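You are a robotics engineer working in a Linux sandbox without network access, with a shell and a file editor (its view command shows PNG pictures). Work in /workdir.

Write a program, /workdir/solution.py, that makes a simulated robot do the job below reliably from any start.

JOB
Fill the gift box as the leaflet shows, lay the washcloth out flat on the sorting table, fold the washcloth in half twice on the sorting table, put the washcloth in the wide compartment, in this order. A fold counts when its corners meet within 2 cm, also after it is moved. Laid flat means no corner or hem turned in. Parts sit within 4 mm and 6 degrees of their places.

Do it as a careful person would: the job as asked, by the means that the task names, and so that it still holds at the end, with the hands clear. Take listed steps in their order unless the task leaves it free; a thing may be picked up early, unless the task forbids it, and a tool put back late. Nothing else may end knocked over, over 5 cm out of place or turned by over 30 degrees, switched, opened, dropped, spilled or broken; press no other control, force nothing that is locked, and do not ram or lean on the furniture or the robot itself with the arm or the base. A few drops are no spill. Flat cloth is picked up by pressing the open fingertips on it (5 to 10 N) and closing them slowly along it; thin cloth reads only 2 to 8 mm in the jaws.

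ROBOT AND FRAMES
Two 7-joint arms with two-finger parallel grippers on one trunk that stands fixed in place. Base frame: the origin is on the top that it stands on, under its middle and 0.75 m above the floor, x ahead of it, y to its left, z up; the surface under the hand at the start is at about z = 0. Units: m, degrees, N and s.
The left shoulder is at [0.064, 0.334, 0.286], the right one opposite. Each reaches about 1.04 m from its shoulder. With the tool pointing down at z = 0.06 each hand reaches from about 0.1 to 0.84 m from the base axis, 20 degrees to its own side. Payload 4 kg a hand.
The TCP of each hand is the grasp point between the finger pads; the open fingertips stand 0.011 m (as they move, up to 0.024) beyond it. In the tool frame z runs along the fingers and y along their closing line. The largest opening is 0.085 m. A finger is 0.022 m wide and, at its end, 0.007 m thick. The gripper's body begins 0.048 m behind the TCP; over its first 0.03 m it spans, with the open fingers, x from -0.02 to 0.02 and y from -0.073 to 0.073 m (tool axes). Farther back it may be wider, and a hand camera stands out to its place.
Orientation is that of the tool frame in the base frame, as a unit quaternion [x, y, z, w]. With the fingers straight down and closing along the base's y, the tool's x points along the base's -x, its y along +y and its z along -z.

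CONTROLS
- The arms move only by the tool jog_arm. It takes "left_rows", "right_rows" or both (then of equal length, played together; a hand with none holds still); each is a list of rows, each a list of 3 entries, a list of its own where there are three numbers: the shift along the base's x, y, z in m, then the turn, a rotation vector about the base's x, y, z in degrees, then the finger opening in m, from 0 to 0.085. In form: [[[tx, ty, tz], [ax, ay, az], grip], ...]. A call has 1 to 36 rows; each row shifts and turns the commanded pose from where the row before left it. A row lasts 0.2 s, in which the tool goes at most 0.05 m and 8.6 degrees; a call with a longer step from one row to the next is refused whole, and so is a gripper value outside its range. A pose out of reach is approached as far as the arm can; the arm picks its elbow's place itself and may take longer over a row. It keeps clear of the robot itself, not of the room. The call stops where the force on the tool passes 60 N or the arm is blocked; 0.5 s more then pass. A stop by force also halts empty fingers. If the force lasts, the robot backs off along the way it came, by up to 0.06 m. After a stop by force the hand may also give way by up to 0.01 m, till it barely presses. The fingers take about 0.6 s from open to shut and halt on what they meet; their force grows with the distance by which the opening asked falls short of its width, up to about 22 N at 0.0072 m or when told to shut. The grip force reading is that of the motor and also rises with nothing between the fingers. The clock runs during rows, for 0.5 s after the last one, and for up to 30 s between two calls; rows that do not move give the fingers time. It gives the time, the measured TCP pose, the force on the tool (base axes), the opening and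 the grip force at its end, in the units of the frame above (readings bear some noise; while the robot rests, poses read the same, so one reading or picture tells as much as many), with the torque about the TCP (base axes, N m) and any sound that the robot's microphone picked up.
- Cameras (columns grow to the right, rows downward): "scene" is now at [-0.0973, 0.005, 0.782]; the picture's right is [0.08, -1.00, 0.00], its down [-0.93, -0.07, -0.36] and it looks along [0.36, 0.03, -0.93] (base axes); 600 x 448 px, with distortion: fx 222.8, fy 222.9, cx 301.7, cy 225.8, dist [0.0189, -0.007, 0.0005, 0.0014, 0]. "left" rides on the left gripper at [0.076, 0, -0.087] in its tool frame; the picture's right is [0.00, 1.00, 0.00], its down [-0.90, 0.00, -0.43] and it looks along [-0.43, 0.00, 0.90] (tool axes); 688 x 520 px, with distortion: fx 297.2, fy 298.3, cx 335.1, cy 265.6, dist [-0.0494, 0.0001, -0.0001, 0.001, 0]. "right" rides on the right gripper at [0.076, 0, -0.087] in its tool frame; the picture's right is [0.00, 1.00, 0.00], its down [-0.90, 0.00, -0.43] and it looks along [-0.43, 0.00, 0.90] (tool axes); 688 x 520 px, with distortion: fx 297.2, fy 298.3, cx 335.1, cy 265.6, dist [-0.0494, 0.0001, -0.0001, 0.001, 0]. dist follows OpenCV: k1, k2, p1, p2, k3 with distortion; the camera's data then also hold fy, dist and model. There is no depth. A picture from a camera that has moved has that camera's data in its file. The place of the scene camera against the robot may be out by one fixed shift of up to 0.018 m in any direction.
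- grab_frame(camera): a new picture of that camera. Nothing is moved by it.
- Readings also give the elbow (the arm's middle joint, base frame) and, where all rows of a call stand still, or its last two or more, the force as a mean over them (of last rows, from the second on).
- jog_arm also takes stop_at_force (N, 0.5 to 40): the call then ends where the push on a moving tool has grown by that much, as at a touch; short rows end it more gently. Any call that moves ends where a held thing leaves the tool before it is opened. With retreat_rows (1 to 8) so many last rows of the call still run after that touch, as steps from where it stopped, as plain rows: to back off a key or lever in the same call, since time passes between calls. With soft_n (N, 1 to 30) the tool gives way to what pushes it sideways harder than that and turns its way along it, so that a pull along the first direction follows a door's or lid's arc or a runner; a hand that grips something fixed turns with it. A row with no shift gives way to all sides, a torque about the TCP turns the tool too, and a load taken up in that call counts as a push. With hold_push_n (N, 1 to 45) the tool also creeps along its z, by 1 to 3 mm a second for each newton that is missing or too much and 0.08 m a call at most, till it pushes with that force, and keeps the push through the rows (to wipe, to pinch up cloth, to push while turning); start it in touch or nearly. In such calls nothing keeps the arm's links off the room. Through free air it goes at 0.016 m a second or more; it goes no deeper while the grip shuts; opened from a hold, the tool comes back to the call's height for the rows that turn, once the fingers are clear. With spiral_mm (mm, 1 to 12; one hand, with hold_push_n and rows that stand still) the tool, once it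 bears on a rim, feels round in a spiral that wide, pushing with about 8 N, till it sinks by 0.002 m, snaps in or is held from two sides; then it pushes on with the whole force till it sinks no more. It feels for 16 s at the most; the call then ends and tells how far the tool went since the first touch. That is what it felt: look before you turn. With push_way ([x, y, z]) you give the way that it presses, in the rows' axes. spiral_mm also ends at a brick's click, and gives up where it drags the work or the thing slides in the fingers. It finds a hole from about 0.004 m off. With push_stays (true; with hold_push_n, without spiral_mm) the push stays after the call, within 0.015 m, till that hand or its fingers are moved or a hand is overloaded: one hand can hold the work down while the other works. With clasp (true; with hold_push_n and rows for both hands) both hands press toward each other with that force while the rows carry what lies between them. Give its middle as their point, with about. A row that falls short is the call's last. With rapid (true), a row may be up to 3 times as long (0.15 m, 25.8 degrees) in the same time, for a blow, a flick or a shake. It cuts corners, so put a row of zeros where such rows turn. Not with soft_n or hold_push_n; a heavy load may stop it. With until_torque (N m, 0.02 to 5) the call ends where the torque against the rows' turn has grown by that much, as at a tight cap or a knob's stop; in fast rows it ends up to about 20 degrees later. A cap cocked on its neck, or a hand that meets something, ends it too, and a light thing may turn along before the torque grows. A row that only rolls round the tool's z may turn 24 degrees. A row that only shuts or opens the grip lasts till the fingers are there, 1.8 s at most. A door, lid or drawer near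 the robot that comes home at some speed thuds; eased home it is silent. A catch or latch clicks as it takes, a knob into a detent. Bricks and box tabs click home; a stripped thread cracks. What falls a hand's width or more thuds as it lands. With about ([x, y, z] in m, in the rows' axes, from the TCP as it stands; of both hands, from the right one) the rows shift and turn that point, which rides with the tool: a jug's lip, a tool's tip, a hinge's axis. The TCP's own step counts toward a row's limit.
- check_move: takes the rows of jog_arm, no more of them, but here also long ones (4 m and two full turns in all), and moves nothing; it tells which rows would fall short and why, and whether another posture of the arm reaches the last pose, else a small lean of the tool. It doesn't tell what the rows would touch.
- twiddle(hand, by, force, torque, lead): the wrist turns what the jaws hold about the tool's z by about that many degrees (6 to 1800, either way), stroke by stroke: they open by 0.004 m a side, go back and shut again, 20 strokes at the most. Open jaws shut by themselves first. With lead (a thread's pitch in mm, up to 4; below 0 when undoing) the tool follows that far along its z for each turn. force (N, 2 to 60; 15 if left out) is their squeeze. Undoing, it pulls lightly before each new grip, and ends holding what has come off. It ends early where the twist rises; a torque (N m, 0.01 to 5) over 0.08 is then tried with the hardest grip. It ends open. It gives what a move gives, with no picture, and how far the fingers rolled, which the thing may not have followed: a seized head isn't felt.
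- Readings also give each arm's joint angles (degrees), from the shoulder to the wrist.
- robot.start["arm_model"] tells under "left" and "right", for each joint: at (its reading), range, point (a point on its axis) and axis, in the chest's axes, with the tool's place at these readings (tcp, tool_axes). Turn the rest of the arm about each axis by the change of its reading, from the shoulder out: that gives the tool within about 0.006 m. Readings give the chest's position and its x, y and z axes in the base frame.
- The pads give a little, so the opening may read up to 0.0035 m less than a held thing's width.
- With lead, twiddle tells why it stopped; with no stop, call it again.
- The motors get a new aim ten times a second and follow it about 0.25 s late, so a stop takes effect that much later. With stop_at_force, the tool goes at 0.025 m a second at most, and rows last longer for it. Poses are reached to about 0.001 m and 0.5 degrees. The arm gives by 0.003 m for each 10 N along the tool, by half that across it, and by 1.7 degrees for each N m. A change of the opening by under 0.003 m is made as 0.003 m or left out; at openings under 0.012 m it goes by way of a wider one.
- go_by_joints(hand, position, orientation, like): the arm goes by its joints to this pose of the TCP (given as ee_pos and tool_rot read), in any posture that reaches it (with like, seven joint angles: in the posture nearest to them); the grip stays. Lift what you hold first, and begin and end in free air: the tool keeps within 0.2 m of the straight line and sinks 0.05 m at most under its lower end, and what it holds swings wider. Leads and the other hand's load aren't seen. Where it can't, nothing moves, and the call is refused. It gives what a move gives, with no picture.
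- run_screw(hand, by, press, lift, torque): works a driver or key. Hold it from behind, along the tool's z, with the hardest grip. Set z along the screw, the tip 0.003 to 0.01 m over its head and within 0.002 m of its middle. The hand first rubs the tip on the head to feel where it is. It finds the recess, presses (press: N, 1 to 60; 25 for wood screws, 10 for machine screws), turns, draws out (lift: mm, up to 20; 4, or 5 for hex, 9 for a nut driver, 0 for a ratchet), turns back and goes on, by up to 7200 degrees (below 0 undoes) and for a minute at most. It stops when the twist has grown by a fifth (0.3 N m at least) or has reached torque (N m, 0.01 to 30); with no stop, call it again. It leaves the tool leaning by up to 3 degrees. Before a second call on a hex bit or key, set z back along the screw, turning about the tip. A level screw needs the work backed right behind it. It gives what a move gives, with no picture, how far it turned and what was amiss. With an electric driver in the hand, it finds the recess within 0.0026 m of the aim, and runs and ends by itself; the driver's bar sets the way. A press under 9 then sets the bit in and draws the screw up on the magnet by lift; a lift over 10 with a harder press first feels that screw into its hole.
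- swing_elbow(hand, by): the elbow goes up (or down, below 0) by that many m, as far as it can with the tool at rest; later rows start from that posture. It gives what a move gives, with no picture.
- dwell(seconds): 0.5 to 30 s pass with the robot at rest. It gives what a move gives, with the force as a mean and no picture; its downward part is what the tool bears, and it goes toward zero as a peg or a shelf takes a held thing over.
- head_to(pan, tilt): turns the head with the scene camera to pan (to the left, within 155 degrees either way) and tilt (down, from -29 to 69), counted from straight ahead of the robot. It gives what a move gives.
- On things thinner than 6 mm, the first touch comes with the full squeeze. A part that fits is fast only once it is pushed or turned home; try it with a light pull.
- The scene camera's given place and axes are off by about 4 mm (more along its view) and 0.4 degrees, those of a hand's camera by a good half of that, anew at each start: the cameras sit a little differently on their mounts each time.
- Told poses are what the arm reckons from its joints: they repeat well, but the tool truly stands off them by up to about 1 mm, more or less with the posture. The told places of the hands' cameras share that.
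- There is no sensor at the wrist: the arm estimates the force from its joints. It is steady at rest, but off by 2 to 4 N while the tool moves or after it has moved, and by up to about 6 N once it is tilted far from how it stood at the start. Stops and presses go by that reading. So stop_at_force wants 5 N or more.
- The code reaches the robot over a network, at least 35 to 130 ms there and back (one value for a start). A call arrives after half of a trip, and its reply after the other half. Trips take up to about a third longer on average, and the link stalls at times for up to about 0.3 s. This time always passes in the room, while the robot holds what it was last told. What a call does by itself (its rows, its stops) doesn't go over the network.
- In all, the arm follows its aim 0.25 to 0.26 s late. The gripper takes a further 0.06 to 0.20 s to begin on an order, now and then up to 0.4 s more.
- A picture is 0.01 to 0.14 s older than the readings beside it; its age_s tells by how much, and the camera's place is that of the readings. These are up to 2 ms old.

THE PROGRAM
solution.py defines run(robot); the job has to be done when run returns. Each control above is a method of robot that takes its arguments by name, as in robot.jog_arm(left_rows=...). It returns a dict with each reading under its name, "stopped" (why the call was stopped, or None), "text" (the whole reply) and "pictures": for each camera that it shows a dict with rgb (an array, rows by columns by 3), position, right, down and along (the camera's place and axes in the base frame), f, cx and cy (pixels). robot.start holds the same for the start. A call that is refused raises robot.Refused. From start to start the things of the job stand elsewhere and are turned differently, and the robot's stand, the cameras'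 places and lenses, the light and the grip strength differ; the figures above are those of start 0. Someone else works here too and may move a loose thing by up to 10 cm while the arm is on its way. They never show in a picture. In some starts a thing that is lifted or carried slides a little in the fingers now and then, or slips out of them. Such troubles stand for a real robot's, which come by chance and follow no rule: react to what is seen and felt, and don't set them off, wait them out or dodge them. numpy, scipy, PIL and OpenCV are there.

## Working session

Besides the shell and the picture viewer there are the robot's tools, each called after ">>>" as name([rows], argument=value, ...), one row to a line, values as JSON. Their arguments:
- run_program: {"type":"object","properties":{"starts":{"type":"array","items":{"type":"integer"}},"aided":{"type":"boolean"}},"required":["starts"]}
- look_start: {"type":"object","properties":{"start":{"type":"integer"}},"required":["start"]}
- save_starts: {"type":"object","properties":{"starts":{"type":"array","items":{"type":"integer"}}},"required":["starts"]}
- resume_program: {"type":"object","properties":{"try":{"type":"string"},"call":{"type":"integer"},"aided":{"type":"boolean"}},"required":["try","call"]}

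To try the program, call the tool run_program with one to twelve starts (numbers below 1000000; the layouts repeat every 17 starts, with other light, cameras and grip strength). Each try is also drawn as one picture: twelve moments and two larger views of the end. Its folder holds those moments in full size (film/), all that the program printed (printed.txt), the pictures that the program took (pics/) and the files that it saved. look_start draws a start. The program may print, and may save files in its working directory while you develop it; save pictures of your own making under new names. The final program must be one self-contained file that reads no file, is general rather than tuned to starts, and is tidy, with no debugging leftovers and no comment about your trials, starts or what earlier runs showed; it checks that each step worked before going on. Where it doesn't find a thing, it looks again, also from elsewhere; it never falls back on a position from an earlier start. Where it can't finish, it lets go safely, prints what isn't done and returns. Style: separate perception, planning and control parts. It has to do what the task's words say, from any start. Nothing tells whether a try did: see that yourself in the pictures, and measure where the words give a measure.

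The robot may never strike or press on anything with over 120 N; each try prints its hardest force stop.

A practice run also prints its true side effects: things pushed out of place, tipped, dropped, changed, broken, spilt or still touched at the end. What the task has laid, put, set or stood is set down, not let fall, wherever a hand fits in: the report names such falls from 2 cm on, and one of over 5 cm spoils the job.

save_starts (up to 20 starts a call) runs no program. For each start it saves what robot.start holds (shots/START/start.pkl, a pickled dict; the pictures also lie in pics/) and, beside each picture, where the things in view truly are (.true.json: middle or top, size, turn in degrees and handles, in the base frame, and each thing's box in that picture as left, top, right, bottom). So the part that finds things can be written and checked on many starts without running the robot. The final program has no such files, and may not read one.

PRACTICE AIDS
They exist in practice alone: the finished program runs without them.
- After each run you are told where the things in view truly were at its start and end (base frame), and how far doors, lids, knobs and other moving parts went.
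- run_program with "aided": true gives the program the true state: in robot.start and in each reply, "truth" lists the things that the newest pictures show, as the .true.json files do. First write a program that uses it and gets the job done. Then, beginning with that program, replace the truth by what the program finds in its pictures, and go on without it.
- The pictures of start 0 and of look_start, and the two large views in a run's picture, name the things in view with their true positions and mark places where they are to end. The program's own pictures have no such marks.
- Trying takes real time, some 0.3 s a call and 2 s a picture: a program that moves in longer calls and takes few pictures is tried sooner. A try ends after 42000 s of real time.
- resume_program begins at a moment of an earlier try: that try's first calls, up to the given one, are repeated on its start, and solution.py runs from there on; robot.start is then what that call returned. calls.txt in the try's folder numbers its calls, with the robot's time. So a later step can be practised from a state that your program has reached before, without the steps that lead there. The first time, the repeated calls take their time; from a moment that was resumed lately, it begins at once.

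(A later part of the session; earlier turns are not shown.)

```bash
cd /workdir && ls src && wc -l src/*.py && cat src/n_worker.py
```

```text
a_head.py
b_geometry.py
c_control.py
d_view.py
e_shapes.py
f_parts.py
h_cloth_seen.py
j_room.py
k_box_plan.py
k_cloth_plan.py
n_worker.py
o_box_job.py
p_cloth_job.py
y_debug.py
z_main.py
    44 src/a_head.py
   158 src/b_geometry.py
   197 src/c_control.py
   115 src/d_view.py
   151 src/e_shapes.py
   203 src/f_parts.py
   193 src/h_cloth_seen.py
   166 src/j_room.py
   191 src/k_box_plan.py
   368 src/k_cloth_plan.py
   133 src/n_worker.py
   302 src/o_box_job.py
   417 src/p_cloth_job.py
    78 src/y_debug.py
    19 src/z_main.py
  2735 total
# ======================================================================================
# The job: getting to know the table
# ======================================================================================

class Worker:
    """What the steps of the job share: the arms, the room and the ways between places."""

    def __init__(self, arms, room):
        self.arms, self.room = arms, room

    def travel(self, hand, goal, step=0.045):
        """An arm that falls short gets a second go with its elbow raised."""
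        with suppress(Stopped):
            return self.arms.go(hand, *plan_route(self.room, self.arms.pose(hand), goal), step=step)
        self.arms.raise_elbow(hand)
        self.arms.go(hand, *plan_route(self.room, self.arms.pose(hand), goal), step=step)

    def park(self, hand):
        arms = self.arms
        if span(arms.pose(hand).p, PARKED[hand].p) < 0.02:
            return
        try:
            self.travel(hand, PARKED[hand])
        except Stopped:
            if self.room.clearance(arms.pose(hand)) < 0.1 or arms.pose(hand).p[2] < 0.2:
                raise
        arms.raise_elbow(hand)
        arms.unwind(hand, PARKED[hand])

    def look_from(self, hand, pose):
        self.travel(hand, pose)
        return self.arms.look(hand)

    def look_at(self, hand, target, height, yaws):
        """A picture of `target`; the fingers open to clear the view unless they hold something."""
        pose = plan_view(self.room, hand, np.asarray(target), height, yaws)
        return self.look_from(hand, pose.opened(0.0) if self.arms.grips_something(hand) else pose)

    def follow_box(self, *views):
        """Measure the box again in pictures of the right hand: it stands on a loose board."""
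        old = self.room.box
        fit = fit_box(views, old, least=18)
        print("  box", fit and (np.round((fit.frame.origin - old.origin) * 1e3, 1), "%.2f" % (fit.frame.yaw - old.yaw), fit.pieces)) #DBG
        if fit is None:
            target = old.at(0, 0, BOX_RIM)
            fit = spot_box(self.look_at("right", target, 0.35, [self.arms.pose("right").yaw]), target)
            if fit is None:
                raise Failed("the box is not in sight")
        self.room.move_box(fit.frame)

    def let_down(self):
        """Set down whatever the hands still hold right where they are, and raise them."""
        for hand in HANDS:
            with suppress(Failed):
                pose = self.arms.pose(hand)
                if self.arms.grips_something(hand):
                    self.arms.probe({hand: pose.raised(-pose.tip[2])})
                    self.arms.set_grip(hand, min(self.arms.opening(hand) + 0.015, WIDE_OPEN))
                pose = self.arms.pose(hand)
                self.arms.go(hand, pose.raised(max(0.0, 0.2 - pose.p[2])))

    def find_leaflet(self):
        """Look from high above, ahead of the robot first and then to the sides."""
        for x, y in ((0.3, -0.13), (0.3, 0.05), (0.4, -0.25), (0.2, -0.1), (0.45, 0.1)):
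            view = self.look_at("left", (x, y, 0), 0.5, (225, 180, 270))
            fit = spot_leaflet(view, (x, y))
            if fit:
                self.room.leaflet = fit.frame
                return
        raise Failed("the leaflet is not in sight")


class Survey(Worker):

    def rise(self):
        """Nothing is known of the table yet, so the hands first go straight up."""
        poses = {hand: self.arms.pose(hand) for hand in HANDS}
        with suppress(Stopped):
            self.arms.move({hand: [pose.raised(max(0.0, 0.36 - pose.p[2]))]
                            for hand, pose in poses.items()})

    def find_box(self):
        """Measure the box; its rim and floor also tell how the right camera sits and tints."""
        for x, y in ((0.38, -0.5), (0.3, -0.35), (0.5, -0.35), (0.25, -0.6), (0.5, -0.6)):
            overview = self.look_at("right", (x, y, 0), 0.45, (45, 90, 135))
            fit = spot_box(overview, (x, y))
            if fit:
                self.room.box = box = fit.frame
                views = [self.look_at("right", box.at(0.02, -0.05, BOX_RIM), height, [box.yaw + turn])
                         for height, turn in ((0.2, 90), (0.17, 180), (0.2, 270))]
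                fit = fit_box([overview] + views, box, mount_free=True)
            if fit:
                self.room.box, self.arms.mount["right"] = fit.frame, fit.mount
                self.arms.cast["right"] = white_of(views[0], fit.frame)
                print("box", ab(fit.frame.origin), fit.frame.yaw, fit.agreement, fit.mount) #DBG
                return
        raise Failed("the gift box is not in sight")

    def adjust_left_camera(self):
        box = self.room.box
        view = self.look_at("left", box.at(0, 0.03, BOX_RIM), 0.24, [box.yaw + 180, box.yaw + 270])
        fit = fit_box([view], box, NO_PLAY, mount_free=True)
        if fit:
            self.arms.mount["left"] = fit.mount
        self.arms.cast["left"] = white_of(view, box)

    def read_leaflet(self):
        for u, height in ((0.1, 0.27), (0.13, 0.23), (-0.1, 0.27), (0.0, 0.33)):
            leaflet = self.room.leaflet
            view = self.look_at("left", leaflet.at(u, 0, 0.04), height, [leaflet.yaw + 270])
            rows = read_plan(view, leaflet)
            if rows:
                return rows
            self.find_leaflet()
        raise Failed("the leaflet's plan could not be read")

    def explore(self, look_at_parts):
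        """Find everything on the table; returns the rows of jars that the leaflet shows."""
        for tries_left in (2, 1, 0):
            try:
                self.rise()
                self.find_leaflet()
                self.park("left")
                self.find_box()
                look_at_parts()
                self.adjust_left_camera()
                return self.read_leaflet()
            except Failed as trouble:
                if not tries_left:
                    raise
                print("Looking around once more:", trouble)
```

```bash
cd /workdir && cat src/o_box_job.py
```

```text
# ======================================================================================
# The job: the gift box
# ======================================================================================

class BoxWork(Worker):
    """The right hand puts the parts into the box one by one."""

    # Where to look for parts and with which yaw, in the box's frame. Strips are seen at a slant.
    JAR_VANTAGES = ((0.22, -0.02, 90), (0.25, 0.08, 270), (0.05, -0.05, 90), (0.35, -0.1, 90))
    STRIP_VANTAGES = ((0.21, 0.15, 270), (0.22, -0.1, 90), (0.1, 0.05, 180), (0.3, 0.05, 0))

    def __init__(self, arms, room):
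        super().__init__(arms, room)
        self.packed = set()

    def note_jars(self, view):
        """Keep track of the jars that are still to be packed."""
        jars = self.room.jars
        for colour in COLOURS.keys() - self.packed:
            known = jars[colour].origin if colour in jars else self.room.box.at(0.22, -0.07)
            for place in sorted(spot_jars(view, colour), key=lambda place: span(place, known)):
                lid = span(place, known) < 0.3 and (outline_jar([view], colour, place)
                                                    or outline_jar([view], colour, place, lying=True))
                if lid and lid_shows(view, colour, lid):
                    jars[colour] = lid
                    break

    def look_around(self, vantage=JAR_VANTAGES[0]):
        """A picture of the parts from high above."""
        u, v, turn = vantage
        box = self.room.box
        view = self.look_at("right", box.at(u, v), 0.36, [box.yaw + turn, box.yaw + turn + 180])
        self.note_jars(view)
        return view

    def find_strip(self, part):
        """Measure a strip from beside its middle, where both ends show alike."""
        for vantage in self.STRIP_VANTAGES:
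            view, box = self.look_around(vantage), self.room.box
            strip = spot_strip(view, part.length, box.at(0.16, 0.03), 0.2, box, 0.45)
            print("  rough", strip and true_part(part, strip), DBG["strip_fit"].pieces) #DBG
            if strip is None:
                continue
            nearer = math.copysign(1, strip.to_local(view.position)[1])
            for side in (nearer, -nearer):
                view = self.look_at("right", strip.at(0, side * 0.045), 0.14, [strip.yaw - side * 90])
                close = spot_strip(view, part.length, strip.origin, 0.024, box, 0.7)
                print("  fine", close and true_part(part, close), DBG["strip_fit"].pieces) #DBG
                if close:
                    return close
        raise Failed(f"the {part.name} is not in sight")

    def find_jar(self, colour):
        """Measure a jar's lid from two sides."""
        for vantage in (None, *self.JAR_VANTAGES):
            if vantage:
                self.look_around(vantage)
            if colour not in self.room.jars:
                continue
            views, place = [], self.room.jars[colour].at(0, 0, -0.01)
            for turn in (90, 180):
                yaws = [self.room.box.yaw + turn + half for half in (0, 180)]
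                views.append(self.look_from("right", plan_hover(self.room, at_height(place, 0.073), yaws)))
                lid = fit_lid(views, colour, outline_jar(views, colour, place))
                print("  lid", lid and (true_part(Part(colour + " jar", 0, colour=colour), lid), DBG["lid_fit"].pieces)) #DBG
                place = lid.origin if lid else place
            if lid and lid.tilt < (15 if self.room.over_box(lid.origin) else 5):
                return fit_lid(views, colour, Frame(lid.origin, 0.0), (0.01, 0.01, 0.005, 0, 0, 0)) or lid
            lid = outline_jar(views, colour, place, lying=True) or lid
            print("  lying?", lid and true_part(Part(colour + " jar", 0, colour=colour), lid), DBG.get("share")) #DBG
            if lid:
                return lid
        raise Failed(f"the {colour} jar is not in sight")

    def stand_up(self, lid):
        """Take a jar that has fallen over by its body and set it down on the board; returns where."""
        arms = self.arms
        for grasp, poses, end in plan_rightings(self.room, lid):
            above = poses[0].opened(grasp.wide).raised(0.09)
            if arms.can_follow({"right": [above.raised(0.06), *poses]}):
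                print("  righting", grasp, [(ab(p.tip), round(p.yaw), ab(p.lean)) for p in (poses[0], poses[-1])], end.tilt) #DBG
                break
        else:
            raise Failed("it has fallen over where the hand does not get at it")
        self.travel("right", above.raised(0.06))
        arms.go("right", above.raised(-0.045))
        arms.probe({"right": above.raised(-0.09)}, force=8.0)
        arms.set_grip("right", 0.0)
        print("  gripped", arms.opening("right"), arms.pose("right").p - poses[0].p) #DBG
        if abs(arms.opening("right") - grasp.width) > 0.004:
            raise Failed("it is not in the fingers")
        arms.go("right", *poses[1:-1], step=0.025)
        arms.probe({"right": poses[-1].raised(-0.01)}, force=7.0)
        print("  down", arms.pose("right").p - poses[-1].p) #DBG
        self.let_go(grasp.wide)
        return end

    def level(self, part, lid):
        """A jar that leans sits askew in the fingers: stand it in the wide compartment first."""
        grasp, start, end = plan_grasp(self.room, part, lid, spare_place(self.room.box))
        self.hand_back(part, self.take(part, grasp, start), end)
        return end

    def get_jar_ready(self, part):
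        for attempt in range(4):
            lid = self.find_jar(part.colour)
            del self.room.jars[part.colour]
            if lid.tilt < (60 if attempt > 1 else 7):
                return lid
            self.room.jars[part.colour] = self.stand_up(lid) if lid.tilt >= 60 else self.level(part, lid)
        raise Failed("it does not stay upright")

    def take(self, part, grasp, start):
        """Grip the part; returns the grasp as it came out."""
        arms = self.arms
        pose = grasp.pose(start, grasp.wide)
        self.travel("right", pose.shifted(start.axes[2] * 0.06))
        if part.colour and not lid_shows(arms.look("right"), part.colour, start):
            raise Failed("it has been moved")
        arms.go("right", pose.shifted(start.axes[2] * 0.03))
        if arms.probe({"right": pose}, force=8.0):
            raise Failed("something is in the fingers' way")
        arms.set_grip("right", 0.0)
        print("  gripped", arms.opening("right"), arms.force("right")) #DBG
        self.check_held(part)
        return grasp.as_taken(start, arms.pose("right"))

    def holds(self, part):
        return self.arms.grip["right"] == 0 and -0.0016 < self.arms.opening("right") - part.width < 0.003

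    def check_held(self, part):
        if not self.holds(part):
            raise Failed("it is not in the fingers")

    def seat(self, part, grasp, end):
        """Lower the part till it stands; where it catches, try a little to the side."""
        arms = self.arms
        for along, across in JAR_OFFSETS if part.colour else STRIP_OFFSETS:
            seat = grasp.pose(end.moved((along, across, 0)))
            if along or across:
                above = arms.pose("right").p[2] - seat.p[2] + 0.005
                arms.go("right", arms.commanded("right").raised(0.005), seat.raised(above))
            arms.creep("right", [seat], 18.0 if part.length == LONG_STRIP else 7.0, 0.02 if part.colour else 0.0018)
            self.check_held(part)
            print("  seat %.4f" % (arms.pose("right").p[2] - seat.p[2]), along, across, arms.force("right"), bool(arms.reading["stopped"])) #DBG
            if arms.pose("right").p[2] - seat.p[2] < 0.01:
                return
        if part.length:
            # A wedged strip would lift the box; let loose for a moment, it comes free or drops home.
            arms.set_grip("right", grasp.loose)
            arms.set_grip("right", 0.0)
            if not self.holds(part):
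                return
        raise Failed("it does not go in")

    def press_down(self, seat):
        """A jar that does not bear on the floor would jump aside as the fingers open."""
        arms = self.arms
        arms.probe({"right": arms.commanded("right").raised(-0.005)}, force=7.0, step=0.003)
        arms.go("right", arms.commanded("right").raised(-0.002))
        print("  pressed %.4f" % (arms.pose("right").p[2] - seat.p[2]), arms.force("right")) #DBG

    def let_go(self, opening):
        loose = self.arms.commanded("right").opened(opening)
        self.arms.go("right", loose, loose.raised(0.01), loose.raised(0.025), loose.raised(0.09))

    def carry(self, part, grasp, start, end):
        poses = plan_carry(grasp, part, start, end)
        self.arms.go("right", *poses[:2], step=0.025)
        self.arms.go("right", *poses[2:], step=0.035)
        self.check_held(part)

    def set_in(self, part, grasp, end):
        arms = self.arms
        turn = round((end.yaw - part.goal(self.room.box).yaw) / 15) * 15
        self.follow_box(arms.look("right"))
        print("  above", true_in_hand(part, grasp, end, arms)) #DBG
        end = part.goal(self.room.box).moved((0, 0, 0), turn)
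        dip, level = plan_entry(grasp, part, end)
        arms.go("right", dip[0].raised(0.016), dip[0].raised(0.008), step=0.02)
        caught = arms.creep("right", dip, force=7.0)
        if level and (caught or arms.creep("right", level, force=14.0)):
            arms.look("right"); print("  caught", caught, true_in_hand(part, grasp, end, arms)) #DBG
            raise Failed("it catches on the rim")
        arms.trim("right")
        self.seat(part, grasp, end)
        if part.colour:
            self.press_down(grasp.pose(end))
        print("   end off", np.round(ab((arms.pose("right").p - grasp.pose(end).p) * 1e3), 1), "%.2f" % (arms.pose("right").yaw - grasp.pose(end).yaw)) #DBG
        self.let_go(grasp.loose)

    def check_place(self, part):
        """Look at the part from where the hand has drawn back to, and from two more places."""
        above = self.arms.commanded("right")
        for side in (0, 1, -1) if part.colour else (1, -1):
            if side:
                self.arms.go("right", plan_aside(above, self.room.box, side))
            view = self.arms.look("right")
            self.follow_box(view)
            goal = part.goal(self.room.box)
            stands = standing_lid([view], part.colour, goal) if part.colour else strip_stands(view, part.length, goal)
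            print("  placed", true_part(part, goal), bool(stands), DBG["stands"]) #DBG
            if stands:
                return
        raise Failed("it does not stand in its place")

    def hand_back(self, part, grasp, start):
        """Stand a part that sits askew in the fingers down, to take it anew: a strip in its
        holder, a jar in the wide compartment."""
        arms = self.arms
        if part.colour:
            start = replace(spare_place(self.room.box), yaw=start.yaw)
        pose, over = arms.commanded("right"), plan_carry(grasp, part, start, start)[-1]
        arms.go("right", pose.raised(over.p[2] - pose.p[2]), over, over.raised(-0.04), step=0.03)
        arms.probe({"right": grasp.pose(start)}, force=7.0)
        arms.look("right"); print("  handed back", arms.pose("right").p[2] - grasp.pose(start).p[2], true_in_hand(part, grasp, start, arms)) #DBG
        self.let_go(grasp.loose)

    def back_off(self):
        """Open the fingers a little and draw them straight out."""
        pose = self.arms.pose("right")
        pose = pose.opened(max(pose.grip, min(self.arms.opening("right") + 0.01, WIDE_OPEN)))
        with suppress(Stopped):
            self.arms.go("right", pose, pose.raised(max(0.0, 0.16 - pose.p[2])), step=0.025)

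    def pack(self, part):
        seen = self.get_jar_ready(part) if part.colour else self.find_strip(part)
        grasp, start, end = plan_grasp(self.room, part, seen, part.goal(self.room.box))
        grasp, box = self.take(part, grasp, start), self.room.box
        try:
            self.carry(part, grasp, start, end)
            self.set_in(part, grasp, end)
        except Failed:
            if self.holds(part):
                self.hand_back(part, grasp, start.carried(box, self.room.box))
            raise
        self.room.note_packed(part)
        self.check_place(part)
        self.packed.add(part.colour)

    def insist(self, part):
        print(part.name, "t", self.arms.reading["t"]) #DBG
        self.packed.discard(part.colour)
        for _ in range(6):
            try:
                return self.pack(part)
            except Failed as trouble:
                print(f"The {part.name} needs another try: {trouble}")
                self.back_off()
                self.arms.look("right"); print("   truth", [(ab(t["centre"]), t["yaw"] + 45, t["tilt"]) for t in DBG["truth"].get(part.name)]) #DBG
        raise Failed(f"the {part.name} is not in the box")

    def adjust(self, part, lid, shove):
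        """Take a jar where it stands, `shove` it that far along u and set it in the middle of its cell."""
        arms, box = self.arms, self.room.box
        print("adjust", part.name, shove) #DBG
        del self.room.jars[part.colour]
        try:
            grasp, _, end = plan_grasp(self.room, part, lid, part.goal(box))
            grasp = self.take(part, replace(grasp, wide=grasp.loose + 0.002), replace(lid, yaw=end.yaw))
            middle = grasp.pose(end).raised(0.002)
            arms.go("right", arms.commanded("right").raised(0.002), middle, step=0.002)
            arms.creep("right", [middle.shifted(shove * box.axes[0])], 8.0, 0.001)
            arms.go("right", middle, step=0.002)
            arms.trim("right")
            self.press_down(grasp.pose(end))
            self.let_go(grasp.loose)
        except Failed as trouble:
            print(f"The {part.name} was not set right: {trouble}")
            self.back_off()
        self.room.note_packed(part)

    def correct(self, parts, tolerance):
        """Look the filled compartment over and mend one fault; False if there is none."""
        box = self.room.box
        views = [self.look_at("right", box.at(0, NARROW_MIDDLE, BOX_RIM), 0.19, [box.yaw + turn, box.yaw + 270])
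                 for turn in (180, 90)]
        self.follow_box(*views)
        goals = [(part, part.goal(self.room.box)) for part in parts]
        lids = {part.colour: standing_lid(views, part.colour, goal) for part, goal in goals if part.colour}
        for part, goal in reversed(goals):
            swing = strip_swing(views, goal) if part.length == SHORT_STRIP else 0
            print("  check", part.name, DBG["ridge"] if part.length == SHORT_STRIP else lids.get(part.colour) and np.round(goal.to_local(lids[part.colour].origin) * 1e3, 1), true_part(part, goal)) #DBG
            if part.colour and lids[part.colour] is None:
                self.insist(part)
            elif part.colour and span(lids[part.colour].origin, goal.origin) > tolerance:
                self.adjust(part, lids[part.colour], 0.0)
            elif abs(swing) > 4:
                jar, shove = plan_shove(parts, part, swing)
                self.adjust(jar, lids[jar.colour], shove)
            else:
                continue
            return True
        return False

    def fill(self, parts):
        self.park("left")
        for part in parts:
            self.insist(part)
        if all(self.correct(parts, tolerance) for tolerance in np.linspace(0.0028, 0.004, 8)):
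            raise Failed("the parts do not stay in their places")
```

```bash
cd /workdir && cat src/k_box_plan.py
```

```text
# ======================================================================================
# Planning: the parts of the gift box
# ======================================================================================

CARRY_HEIGHT = 0.094

# Shifts along and across the hand's plane that are tried in turn where a part does not go in.
STRIP_OFFSETS = ((0, 0), (0, 0))
JAR_OFFSETS = ((0, 0), (0.004, 0), (-0.004, 0), (0, 0.003), (0, -0.003))


@dataclass
class Part:
    """A strip (with a length) or a jar (with a colour), and its place in the box's frame."""
    name: str
    place: tuple
    length: float = 0.0
    colour: str = ""

    @property
    def height(self):
        return JAR_HEIGHT if self.colour else STRIP_HEIGHT

    @property
    def width(self):
        return 2 * LID_RADIUS if self.colour else STRIP_THICKNESS

    def goal(self, box):
        """The frame on its top when it is in its place."""
        u, v, turn = self.place
        return Frame(box.at(u, v, BOX_FLOOR + self.height), box.yaw + turn)


def plan_parts(rows):
    """The parts in the order of the leaflet; `rows` are the colours that it shows."""
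    inner = BOX_HALF - BOX_WALL
    u, v = (inner[0] + SLOT_OFFSET) / 2, (inner[1] + NARROW_MIDDLE) / 2 + 0.0007
    return ([Part("long strip", (0, NARROW_MIDDLE, 0), LONG_STRIP)]
            + [Part("short strip", (side * SLOT_OFFSET, NARROW_MIDDLE, 90), SHORT_STRIP)
               for side in (-1, 1)]
            + [Part(colour + " jar", (column * u, NARROW_MIDDLE + side * v, 0), colour=colour)
               for row, side in zip(rows, (1, -1)) for colour, column in zip(row, (-1, 0, 1))])


def spare_place(box):
    """The frame on the lid of a jar that waits in the wide compartment."""
    return Frame(box.at(0, WIDE_MIDDLE, BOX_FLOOR + JAR_HEIGHT), box.yaw)


@dataclass
class Grasp:
    """The right hand on a part: fingertips `along` its u and `depth` under its top, leant along u.

    The fingers come onto the part `wide` open.
    """
    along: float
    depth: float
    lean: float
    width: float
    wide: float = WIDE_OPEN

    def pose(self, frame, opening=0.0):
        local = Pose.from_tip((self.along, 0, -self.depth), 0.0, unit(0) * self.lean, self.width)
        return wound("right", Pose.from_rotation(frame.to_base(local.p), frame.axes.T @ local.rot,
                                                 0.0, opening))

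    def as_taken(self, frame, pose):
        """The grasp that a hand at `pose` has on the part at `frame`."""
        tip, way = frame.to_local(pose.opened(self.width).tip), frame.axes @ pose.rot[:, 2]
        return replace(self, along=tip[0], depth=-tip[2], lean=math.degrees(math.atan2(way[0], -way[2])))

    @property
    def loose(self):
        """The opening with which the fingers let go of the part."""
        return max(0.013, self.width + 0.005)


def grasp_room(room, grasp, frame, opening):
    """Room around the hand on its way down onto `frame`; negative where it does not reach."""
    poses = [grasp.pose(frame, opening).raised(by) for by in (0, 0.03, 0.09)]
    if not all(in_reach("right", pose) for pose in poses):
        return -1.0
    return room.clearance(*poses, inside=True)


def plan_grasp(room, part, seen, goal):
    """A grasp that fits at both ends, with the part's frames there turned to suit it."""
    turns = range(0, 360, 15 if part.colour else 180)
    alongs = (0.0,) if part.length != SHORT_STRIP else (-0.032, -0.026, -0.02, 0.02, 0.026, 0.032)
    options = []
    for lean, along, turn in itertools.product(range(-40, 41, 4), alongs, turns):
        depth = (0.024 if part.length == LONG_STRIP else 0.016) - 0.011 * abs(math.sin(math.radians(lean)))
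        grasp, end = Grasp(along, depth, lean, part.width), goal.moved((0, 0, 0), turn)
        clear = grasp_room(room, grasp, end, grasp.loose)
        if clear > 0.001:
            options.append((abs(lean) + 300 * abs(along) - 2500 * min(clear, 0.008), grasp, end))
    options.sort(key=lambda option: option[0])
    for wide, (_, grasp, end) in itertools.product((0.01 + 1.2 * part.width, 0.007 + part.width), options[:60]):
        grasp = replace(grasp, wide=max(wide, grasp.loose))
        starts = [(min(grasp_room(room, grasp, start, grasp.wide), 0.012), start)
                  for start in (replace(seen, yaw=(end if part.colour else seen).yaw + turn)
                                for turn in turns)]
        clear, start = max(starts, key=lambda pair: pair[0] - 1e-5 * abs(
            grasp.pose(pair[1]).yaw - grasp.pose(end).yaw))
        if clear > 0.003:
            print("  grasp", part.name, grasp, "yaws %.0f %.0f" % (grasp.pose(start).yaw, grasp.pose(end).yaw), "room %.4f %.4f" % (clear, grasp_room(room, grasp, end, grasp.loose))) #DBG
            return grasp, start, end
    raise Failed(f"no room to take the {part.name}")


def plan_carry(grasp, part, start, end):
    """Poses that lift the part, turn it upright and bring it over its place."""
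    top = CARRY_HEIGHT + part.height
    first, last = grasp.pose(start), grasp.pose(end)
    turn = last.yaw - first.yaw
    over = [grasp.pose(Frame(at_height((1 - share) * start.origin + share * end.origin, top),
                             start.yaw + turned * turn))
            for share, turned in ((0.0, 0.0), (0.25, 0.5), (0.5, 1.0), (1.0, 1.0))]
    return [first.raised(0.02)] + over


def plan_entry(grasp, part, end):
    """Poses that bring the part's foot under the rim, and poses that go on from there.

    A strip has hardly any room at its ends. The long one dips in askew and is turned straight
    between the walls; of a short one, one end is laid against its wall before the other follows.
    """
    rise = BOX_RIM - BOX_FLOOR
    if part.colour:
        return [grasp.pose(end).raised(rise + 0.004)], []
    if part.length == LONG_STRIP:
        poses = [grasp.pose(end.moved((0, 0, rise + z), turn)) for z, turn in ((0.004, 18), (-0.007, 18), (-0.007, 0))]
        return poses[:2], poses[2:]
    corner, pitch = np.array([-part.length / 2, 0, -part.height]), -math.degrees(0.008 / part.length)
    marks = [(0.003, 0.004, pitch), (0.003, -0.004, pitch), (-0.0008, -0.004, pitch),
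             (-0.0008, -0.004, 0), (0.0, -0.0045, 0)]
    poses = [grasp.pose(end.moved(corner + [along, 0, rise + z], 0, pitch).moved(-corner))
             for along, z, pitch in marks]
    return poses[:2], poses[2:]


def plan_shove(parts, strip, swing):
    """The middle jar that a swung strip has come near to, and how far along u it pushes it square."""
    side = math.copysign(1, strip.place[0])
    jar = max((part for part in parts if part.colour and not part.place[0]),
              key=lambda part: part.place[1] * side * swing)
    return jar, side * (SLOT_OFFSET - STRIP_THICKNESS / 2 - JAR_RADIUS + SLOT_PLAY)


def plan_rightings(room, lid):
    """Ways to stand up the jar that lies at `lid`: the grasp, the poses and the jar's new frame.

    The hand leans one way to take it and the other way to set it down. Where it cannot lean
    enough, it first lays the jar down across the arm's reach.
    """
    box, spots = room.box, [room.box.at(u, v) for u in (0.22, 0.27, 0.17) for v in (-0.05, -0.1)]
    spots = [spot for spot in spots if room.distance(spot + UP * 0.04) > 0.06]
    standing = [Frame(spot + UP * (BOARD_TOP + JAR_HEIGHT), yaw)
                for spot in spots for yaw in range(0, 360, 30)]
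    lying = [Frame(spot + UP * (BOARD_TOP + JAR_RADIUS), box.yaw + turn, 90 * unit(box.yaw - 90))
             .moved((0, 0, JAR_HEIGHT / 2)) for spot in spots for turn in (90, 270)]
    for (ends, lean), side in itertools.product(
            ((standing, 45), (standing, 55), (standing, 65), (lying, 75), (lying, 90)), (1, -1)):
        grasp = Grasp(side * 0.007, 0.04, side * lean, 2 * JAR_RADIUS, 0.06)
        start = replace(lid, yaw=bearing(lid.lean) + 90 - 90 * side)
        if grasp_room(room, grasp, start, grasp.wide) < 0.001:
            continue
        first = grasp.pose(start)
        for end in sorted(ends, key=lambda end: abs(grasp.pose(end).yaw - first.yaw)):
            last = grasp.pose(end)
            turning = [first.raised(0.11).blend(last.raised(0.11), share) for share in np.linspace(0, 1, 6)]
            if (last.rot[2, 2] < -0.3 and grasp_room(room, grasp, end, grasp.wide) > 0.001
                    and all(in_reach("right", pose) for pose in turning) and room.clearance(*turning) > 0.02):
                yield grasp, [first, *turning, last.raised(0.006), last], end


def plan_aside(pose, box, side):
    """From above a strip, a step toward the box's middle (1) or away from it (-1) to see its face."""
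    across = unit(pose.yaw + 90)
    return pose.shifted(across * math.copysign(0.035, side * across @ (box.origin - pose.p)))


def plan_hover(room, lid, yaws):
    """An open hand above a jar, which its camera then sees at a slant."""
    for yaw in yaws:
        pose = plan_pose(room, "right", lid + UP * 0.075, yaw, grips=(WIDE_OPEN,), most=10)
        if pose:
            return pose
    return plan_view(room, "right", lid, 0.18, yaws)
```

```bash
cd /workdir && cat src/j_room.py src/c_control.py src/z_main.py
```

```text
# ======================================================================================
# Planning: room and reach
# ======================================================================================

PARKED = {"left": Pose(np.array([0.42, 0.12, 0.38]), 150.0, np.zeros(3), WIDE_OPEN),
          "right": Pose(np.array([0.25, -0.7, 0.28]), 135.0, np.zeros(3), WIDE_OPEN)}


@lru_cache
def hand_hull(opening):
    """Points on the outside of the gripper, its camera and the wrist, in the tool frame."""
    tip, half = finger_length(opening), opening / 2
    edge = np.array([[0.011, half + 0.007, tip], [0.011, half + 0.012, tip - 0.036],
                     [0.02, half + 0.029, tip - 0.041], [0.02, 0.063 + half / 4, -0.055],
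                     [0.02, 0.063 + half / 4, -0.065], [0.03, 0.045, -0.085]])
    finger = np.concatenate([np.linspace(a, b, count, endpoint=False)
                             for a, b, count in zip(edge, edge[1:], (8, 4, 4, 2, 4))] + [edge[-1:]])
    fingers = [finger * [x, y, 1] for x in (-1, -0.33, 0.33, 1) for y in (-1, 1)]
    blocks = [list(itertools.product(*sides)) for sides in (
        ((0.064, 0.098), (-0.016, 0.016), (-0.113, -0.08)),
        ((-0.056, -0.028), (-0.02, 0.02), (-0.117, -0.08)),
        ((0.078,), (-0.046, 0, 0.046), (-0.166, -0.14)))]
    wrist = [unit(angle) * POST_RADIUS + UP * z for angle in range(0, 360, 45)
             for z in np.arange(-0.31, -0.09, 0.035)]
    return np.concatenate(fingers + blocks + [wrist])


def block_distance(points, low, high):
    beyond = np.maximum(np.subtract(low, points), np.subtract(points, high))
    return np.linalg.norm(np.maximum(beyond, 0), axis=-1) + np.minimum(beyond.max(-1), 0)


def post_distance(points, foot, radius, height):
    aside = np.linalg.norm(points[..., :2] - np.asarray(foot)[:2], axis=-1) - radius
    return np.maximum(aside, points[..., 2] - height)


class Room:
    """What the hands and the cloth have to keep clear of."""

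    def __init__(self):
        self.leaflet = None
        self.box = None
        self.jars = {}
        self.partitions = []

    def move_box(self, box):
        """The jars share the board with the box."""
        self.jars = {colour: lid.carried(self.box, box) for colour, lid in self.jars.items()}
        self.box = box

    def note_packed(self, part):
        top = part.goal(self.box)
        if part.colour:
            self.jars[part.colour] = top
        else:
            ends = [top.at(side * part.length / 2, 0) for side in (-1, 1)]
            self.partitions.append(tuple(self.box.to_local(ends)))

    def over_box(self, point):
        return (abs(self.box.to_local(point)[:2]) < BOX_HALF).all()

    def among_jars(self, point):
        u, v, _ = self.box.to_local(point)
        return abs(u) < BOX_HALF[0] + 0.03 and -BOX_HALF[1] - 0.06 < v < DIVIDER

    @staticmethod
    def to_robot(points, reserve):
        mast = np.minimum(post_distance(points, (0, 0), POST_RADIUS, 0.06),
                          block_distance(points, (-0.1, -0.028, 0.05), (0.066, 0.028, 0.1)))
        pole = block_distance(points, (-0.12, -0.025, 0.1), (0.015, 0.025, 0.6))
        return np.minimum.reduce([mast, pole] + [
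            post_distance(points, SHOULDER[hand], POST_RADIUS, 0.33) - reserve for hand in HANDS])

    def to_leaflet(self, points):
        u, v, z = np.moveaxis(self.leaflet.to_local(points), -1, 0)
        front = (z * LEAFLET_RIDGE - v * LEAFLET_HEIGHT) / math.hypot(LEAFLET_RIDGE, LEAFLET_HEIGHT)
        faces = np.maximum.reduce([front, v - LEAFLET_DEPTH, z - LEAFLET_HEIGHT])
        side = abs(u) - LEAFLET_HALF_WIDTH
        return np.where((side > 0) & (faces > 0), np.hypot(side, faces), np.maximum(side, faces))

    def to_box(self, points):
        local = self.box.to_local(points)
        return np.minimum(
            block_distance(local, (*-BOX_HALF, -1), (*BOX_HALF, BOX_RIM)),
            block_distance(local, (*(-BOX_HALF - 0.012), -1), (*(BOX_HALF + 0.012), 0.02)))

    def to_walls(self, points):
        """Distance to the open box: its floor, its walls and the strips that are in it."""
        local = self.box.to_local(points)
        ends = [(start, end) for start, end, _ in box_walls()] + self.partitions
        return np.minimum.reduce([local[..., 2] - BOX_FLOOR] + [
            block_distance(local, np.minimum(start, end) - [0.002, 0.002, 1],
                           np.maximum(start, end) + [0.002, 0.002, 0]) for start, end in ends])

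    def distance(self, points, reserve=0.0, inside=False):
        points = np.asarray(points)
        distances = [self.to_robot(points, reserve)]
        if self.leaflet:
            distances.append(self.to_leaflet(points))
        if self.box:
            distances.append(self.to_walls(points) if inside else self.to_box(points))
        for lid in self.jars.values():
            local = lid.to_local(points)
            distances += [np.maximum(post_distance(local, (0, 0), radius, top), -JAR_HEIGHT - local[..., 2])
                          for radius, top in ((LID_RADIUS + 0.001, 0.0), (JAR_RADIUS, -0.016))]
        return np.minimum.reduce(distances)

    def clearance(self, *poses, inside=False):
        """Least room around the hand; the robot keeps a reserve of its own from its posts."""
        hulls = [pose.p + hand_hull(pose.grip) @ pose.rot.T for pose in poses]
        return self.distance(np.concatenate(hulls), 0.013, inside).min()


def in_reach(hand, pose):
    """Whether the arm, elbow up, can take the pose with the yaw as it is counted."""
    wrist = wrist_of(pose)
    if not 0.252 < math.dist(wrist, SHOULDER[hand]) < UPPER_ARM + FOREARM - 0.008:
        return False
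    forearm = (wrist - highest_elbow(hand, pose)) / FOREARM
    bend = math.degrees(math.acos(np.clip(forearm @ pose.rot[:, 2], -1, 1)))
    return bend < 114 and 10 < pose.yaw - wrist_bearing(hand, pose) < 350


def leans(most, step=5):
    """Level lean vectors up to `most` degrees, the smallest first."""
    return [np.zeros(3)] + [unit(way) * size for size in range(step, most + 1, step)
                            for way in range(0, 360, 30)]


def plan_pose(room, hand, tip, yaw, lean=(0, 0, 0), grips=(0.0,), margin=0.008, most=40):
    """The pose nearest to the wanted lean that has its fingertips at `tip`, or None."""
    for extra in leans(most):
        poses = [Pose.from_tip(tip, yaw, extra + lean, grip) for grip in grips]
        if in_reach(hand, poses[0]) and room.clearance(*poses) > margin:
            return poses[0]
    return None


def plan_view(room, hand, target, height, yaws):
    """An open hand whose camera is `height` above `target`, with it in the free part of the picture."""
    for extra in leans(30):
        for yaw in yaws:
            pose = Pose(np.zeros(3), yaw, extra, WIDE_OPEN)
            camera = pose.rot @ [CAMERA_OFFSET, 0, -CAMERA_HEIGHT]
            sight = pose.rot @ [-0.14, 0, 1]
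            pose = wound(hand, pose.shifted(target - camera - sight * height))
            if in_reach(hand, pose) and room.clearance(pose) > 0.025:
                return pose
    raise Failed("no place to look from")


def plan_route(room, start, goal, lowest=0.09):
    """Poses that lead from `start` to `goal` over whatever stands between."""
    def clear(a, b):
        return room.clearance(*(a.blend(b, share) for share in np.linspace(0, 1, 13)))

    need = min(0.025, room.clearance(start) - 0.003, room.clearance(goal) - 0.003)
    for height in np.arange(lowest, 0.4, 0.04):
        up = start.raised(max(0.0, height - start.p[2]))
        over = goal.raised(max(0.0, height - goal.p[2]))
        if clear(up, over) > need:
            break
    return [pose for pose, end in ((up, start), (over, goal)) if pose.p[2] > end.p[2]] + [goal]


# ======================================================================================
# Control
# ======================================================================================

class Stopped(Failed):
    """A move ended before its goal."""


class Arms:
    """Moves the hands through poses and keeps the latest readings."""

    ROWS_PER_CALL = 36
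    TURN_PER_ROW = 8.0
    ARRIVED = 0.02
    THINNEST = 0.0013

    def __init__(self, robot):
        self.robot = robot
        self.reading = robot.start
        self.mount = {camera: np.zeros(6) for camera in (*HANDS, "scene")}
        self.cast = {camera: np.ones(3) for camera in (*HANDS, "scene")}
        self.grip = {hand: min(self.opening(hand), WIDE_OPEN) for hand in HANDS}
        self.yaw = dict.fromkeys(HANDS, 0.0)
        self.yaw = {hand: wound(hand, self.pose(hand)).yaw for hand in HANDS}
        self.aim = {hand: self.pose(hand) for hand in HANDS}

    def pose(self, hand):
        rot = Rotation.from_quat(self.reading[hand + "_tool_rot"]).as_matrix()
        return Pose.from_rotation(self.reading[hand + "_ee_pos"], rot, self.yaw[hand],
                                  self.grip[hand])

    def commanded(self, hand):
        """Where the next rows start: the last aim, unless the hand is plainly somewhere else."""
        aim, now = self.aim[hand], self.pose(hand)
        near = math.dist(aim.p, now.p) < 0.0012 and np.linalg.norm(turn_between(aim, now)) < 0.7
        return aim.opened(now.grip) if near else now

    def opening(self, hand):
        return self.reading[hand + "_opening"]

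    def force(self, hand):
        return np.array(self.reading[hand + "_ft_force"])

    def grips_something(self, hand):
        return self.grip[hand] == 0 and self.opening(hand) > self.THINNEST

    def tips_apart(self):
        return np.linalg.norm(self.pose("left").tip - self.pose("right").tip)

    def _call(self, control, **arguments):
        try:
            return getattr(self.robot, control)(**arguments)
        except self.robot.Refused as refusal:
            raise Failed(f"{control} was refused: {refusal}") from refusal

    def look(self, camera):
        reply = self._call("grab_frame", camera=camera)
        log_picture(self, camera, reply) #DBG
        view = View(reply["pictures"][camera], self.cast[camera], self.reading.get(camera + "_opening"))
        return view.remounted(self.mount[camera])

    def wait(self, seconds):
        self.reading = self._call("dwell", seconds=seconds)

    def _steps(self, paths, step):
        """Cut the hands' paths, played leg by leg together, into poses one row apart."""
        steps = {hand: [self.commanded(hand)] for hand in paths}
        for leg in zip(*paths.values()):
            starts = [poses[-1] for poses in steps.values()]
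            count = max(math.ceil(max(
                np.linalg.norm(b.p - a.p) / step, 1e-6,
                math.hypot(abs(b.yaw - a.yaw) + 0.1 * np.linalg.norm(np.subtract(b.lean, a.lean)),
                           np.linalg.norm(np.subtract(b.lean, a.lean))) / self.TURN_PER_ROW))
                for a, b in zip(starts, leg))
            for poses, a, b in zip(steps.values(), starts, leg):
                poses += [a.blend(b, (k + 1) / count) for k in range(count)]
        return steps

    @staticmethod
    def _rows(poses):
        return [[(b.p - a.p).tolist(), turn_between(a, b).tolist(), float(b.grip)]
                for a, b in zip(poses, poses[1:])]

    def _play(self, steps, **options):
        """One call. Returns why it ended early, or None."""
        rows = {hand + "_rows": self._rows(poses) for hand, poses in steps.items()}
        self.reading = self._call("jog_arm", **rows, **options)
        trouble = self.reading["stopped"]
        for hand, poses in steps.items():
            now = self.pose(hand)
            nearest = min(poses[::-1], key=lambda q: np.linalg.norm(q.p - now.p)
                          + 0.002 * abs(wrap(q.yaw - now.yaw)))
            self.yaw[hand] = nearest.yaw
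            self.aim[hand] = self.pose(hand) if trouble else poses[-1]
            self.grip[hand] = nearest.grip if trouble else poses[-1].grip
            slack = 0.3 if "out of reach" in self.reading["text"] else 1.0
            if not trouble and (np.linalg.norm(poses[-1].p - now.p) > self.ARRIVED * slack
                                or np.linalg.norm(turn_between(now, poses[-1])) > 12 * slack):
                trouble = f"the {hand} arm fell short"
        log_jog(self, steps, trouble) #DBG
        return trouble

    def move(self, paths, step=0.045, **options):
        """Follow `paths` ({hand: [poses]}) at `step` metres a row; raises Stopped."""
        steps = self._steps(paths, step)
        for first in range(0, len(next(iter(steps.values()))) - 1, self.ROWS_PER_CALL):
            trouble = self._play({hand: poses[first:first + self.ROWS_PER_CALL + 1]
                                  for hand, poses in steps.items()}, **options)
            if trouble:
                raise Stopped(trouble)

    def carry(self, paths, step):
        """Like move; arms that get in each other's way make for the goal again with raised elbows."""
        for hand in paths:
            self.raise_elbow(hand)
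        try:
            self.move(paths, step)
        except Stopped:
            if self.reading["stopped"]:
                raise
            for hand in paths:
                self.raise_elbow(hand)
            self.move({hand: path[-1:] for hand, path in paths.items()}, step)

    def go(self, hand, *poses, step=0.045, **options):
        self.move({hand: list(poses)}, step, **options)

    def probe(self, goals, force=5.0, step=0.02):
        """Creep toward `goals` ({hand: pose}); True if a hand met resistance on the way."""
        return self._feel({hand: [goal] for hand, goal in goals.items()}, force, step)

    def creep(self, hand, poses, force, step=0.02):
        """Like probe, for one hand along several poses."""
        return self._feel({hand: poses}, force, step)

    def _feel(self, paths, force, step):
        try:
            self.move(paths, step, stop_at_force=force)
        except Stopped:
            if not self.reading["stopped"]:
                raise
            return True
        return False

    def trim(self, hand):
        """Make up for what the hand lags behind its aim, sideways and in yaw."""
        aim, now = self.commanded(hand), self.pose(hand)
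        self.go(hand, replace(aim, p=aim.p + at_height(aim.p - now.p, 0), yaw=2 * aim.yaw - now.yaw))
        self.aim[hand] = aim
        print("   trim", np.round(ab((aim.p - now.p) * 1e3), 1), "%.2f" % (aim.yaw - now.yaw), "->", np.round(ab((aim.p - self.pose(hand).p) * 1e3), 1), "%.2f" % (aim.yaw - self.pose(hand).yaw)) #DBG

    def press(self, hand, poses, force):
        """Play `poses`, one to a row, while the hand bears on what is under it."""
        now = self.pose(hand)
        poses = [pose.shifted(now.p - poses[0].p) for pose in poses]
        rows = [[(b.tip - a.tip).tolist(), [0.0, 0.0, 0.0], float(b.grip)]
                for a, b in zip(poses[:1] * 2 + poses, poses[:1] + poses)]
        self.reading = self._call("jog_arm", **{hand + "_rows": rows}, hold_push_n=force)
        self.grip[hand] = poses[-1].grip

    def raise_elbow(self, hand):
        """The elbow drifts over many moves, which would run the shoulder into its stop."""
        drift = math.dist(self.reading[hand + "_elbow"], highest_elbow(hand, self.pose(hand)))
        if drift > 0.08:
            before = self.reading[hand + "_joint angles"] #DBG
            self.reading = self._call("swing_elbow", hand=hand, by=0.3)
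            print("   elbow", hand, "%.3f -> %.3f" % (drift, math.dist(self.reading[hand + "_elbow"], highest_elbow(hand, self.pose(hand)))), before, self.reading[hand + "_joint angles"], ab(self.pose(hand).p)) #DBG

    def unwind(self, hand, pose):
        """Go to `pose` by the joints if the arm has rolled over; only for hands in free air."""
        there = math.dist(self.pose(hand).p, pose.p) < self.ARRIVED
        if there and abs(self.reading[hand + "_joint angles"][2]) < 45:
            return
        sign, way = (1 if hand == "right" else -1), wrist_bearing(hand, pose)
        print("   unwind", hand, self.reading[hand + "_joint angles"]) #DBG
        self.reading = self._call("go_by_joints", hand=hand, position=pose.p.tolist(),
                                  orientation=Rotation.from_matrix(pose.rot).as_quat().tolist(),
                                  like=[sign * way, 18, 0, 93, 0, 71, sign * (pose.yaw - way - 180)])
        print("   ->", self.reading[hand + "_joint angles"]) #DBG
        self.yaw[hand] = pose.yaw
        self.aim[hand] = self.pose(hand)

    def set_grip(self, hand, opening):
        self.go(hand, self.commanded(hand).opened(opening))

    def can_follow(self, paths):
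        """Ask the robot whether the paths are in reach and clear of its own body."""
        steps = self._steps(paths, 0.045)
        count = len(next(iter(steps.values()))) - 1
        picks = np.unique(np.linspace(0, count, min(count, 24) + 1).round().astype(int))
        rows = {hand + "_rows": self._rows([poses[k] for k in picks])
                for hand, poses in steps.items()}
        text = self._call("check_move", **rows)["text"]
        if "every row is in reach" not in text: print("   check:", text[:260]) #DBG
        return "every row is in reach" in text


# ======================================================================================
# The whole job
# ======================================================================================

def run(robot):
    arms, room = Arms(robot), Room()
    survey, box, cloth = Survey(arms, room), BoxWork(arms, room), ClothWork(arms, room)
    left_to_do = ["fill the gift box", "lay the washcloth flat, fold it twice and put it in the box"]
    try:
        box.fill(plan_parts(survey.explore(box.look_around)))
        del left_to_do[0]
        print("BOX DONE", arms.reading["t"]) #DBG
        cloth.pack()
        print("Done: the box is filled and the folded washcloth lies in its wide compartment.")
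    except Exception as trouble:
        import traceback; print(traceback.format_exc()[-900:]) #DBG
        print(f"Not done: {'; '.join(left_to_do)} ({trouble}).")
    survey.let_down()
    print("end", arms.reading["t"]) #DBG
```

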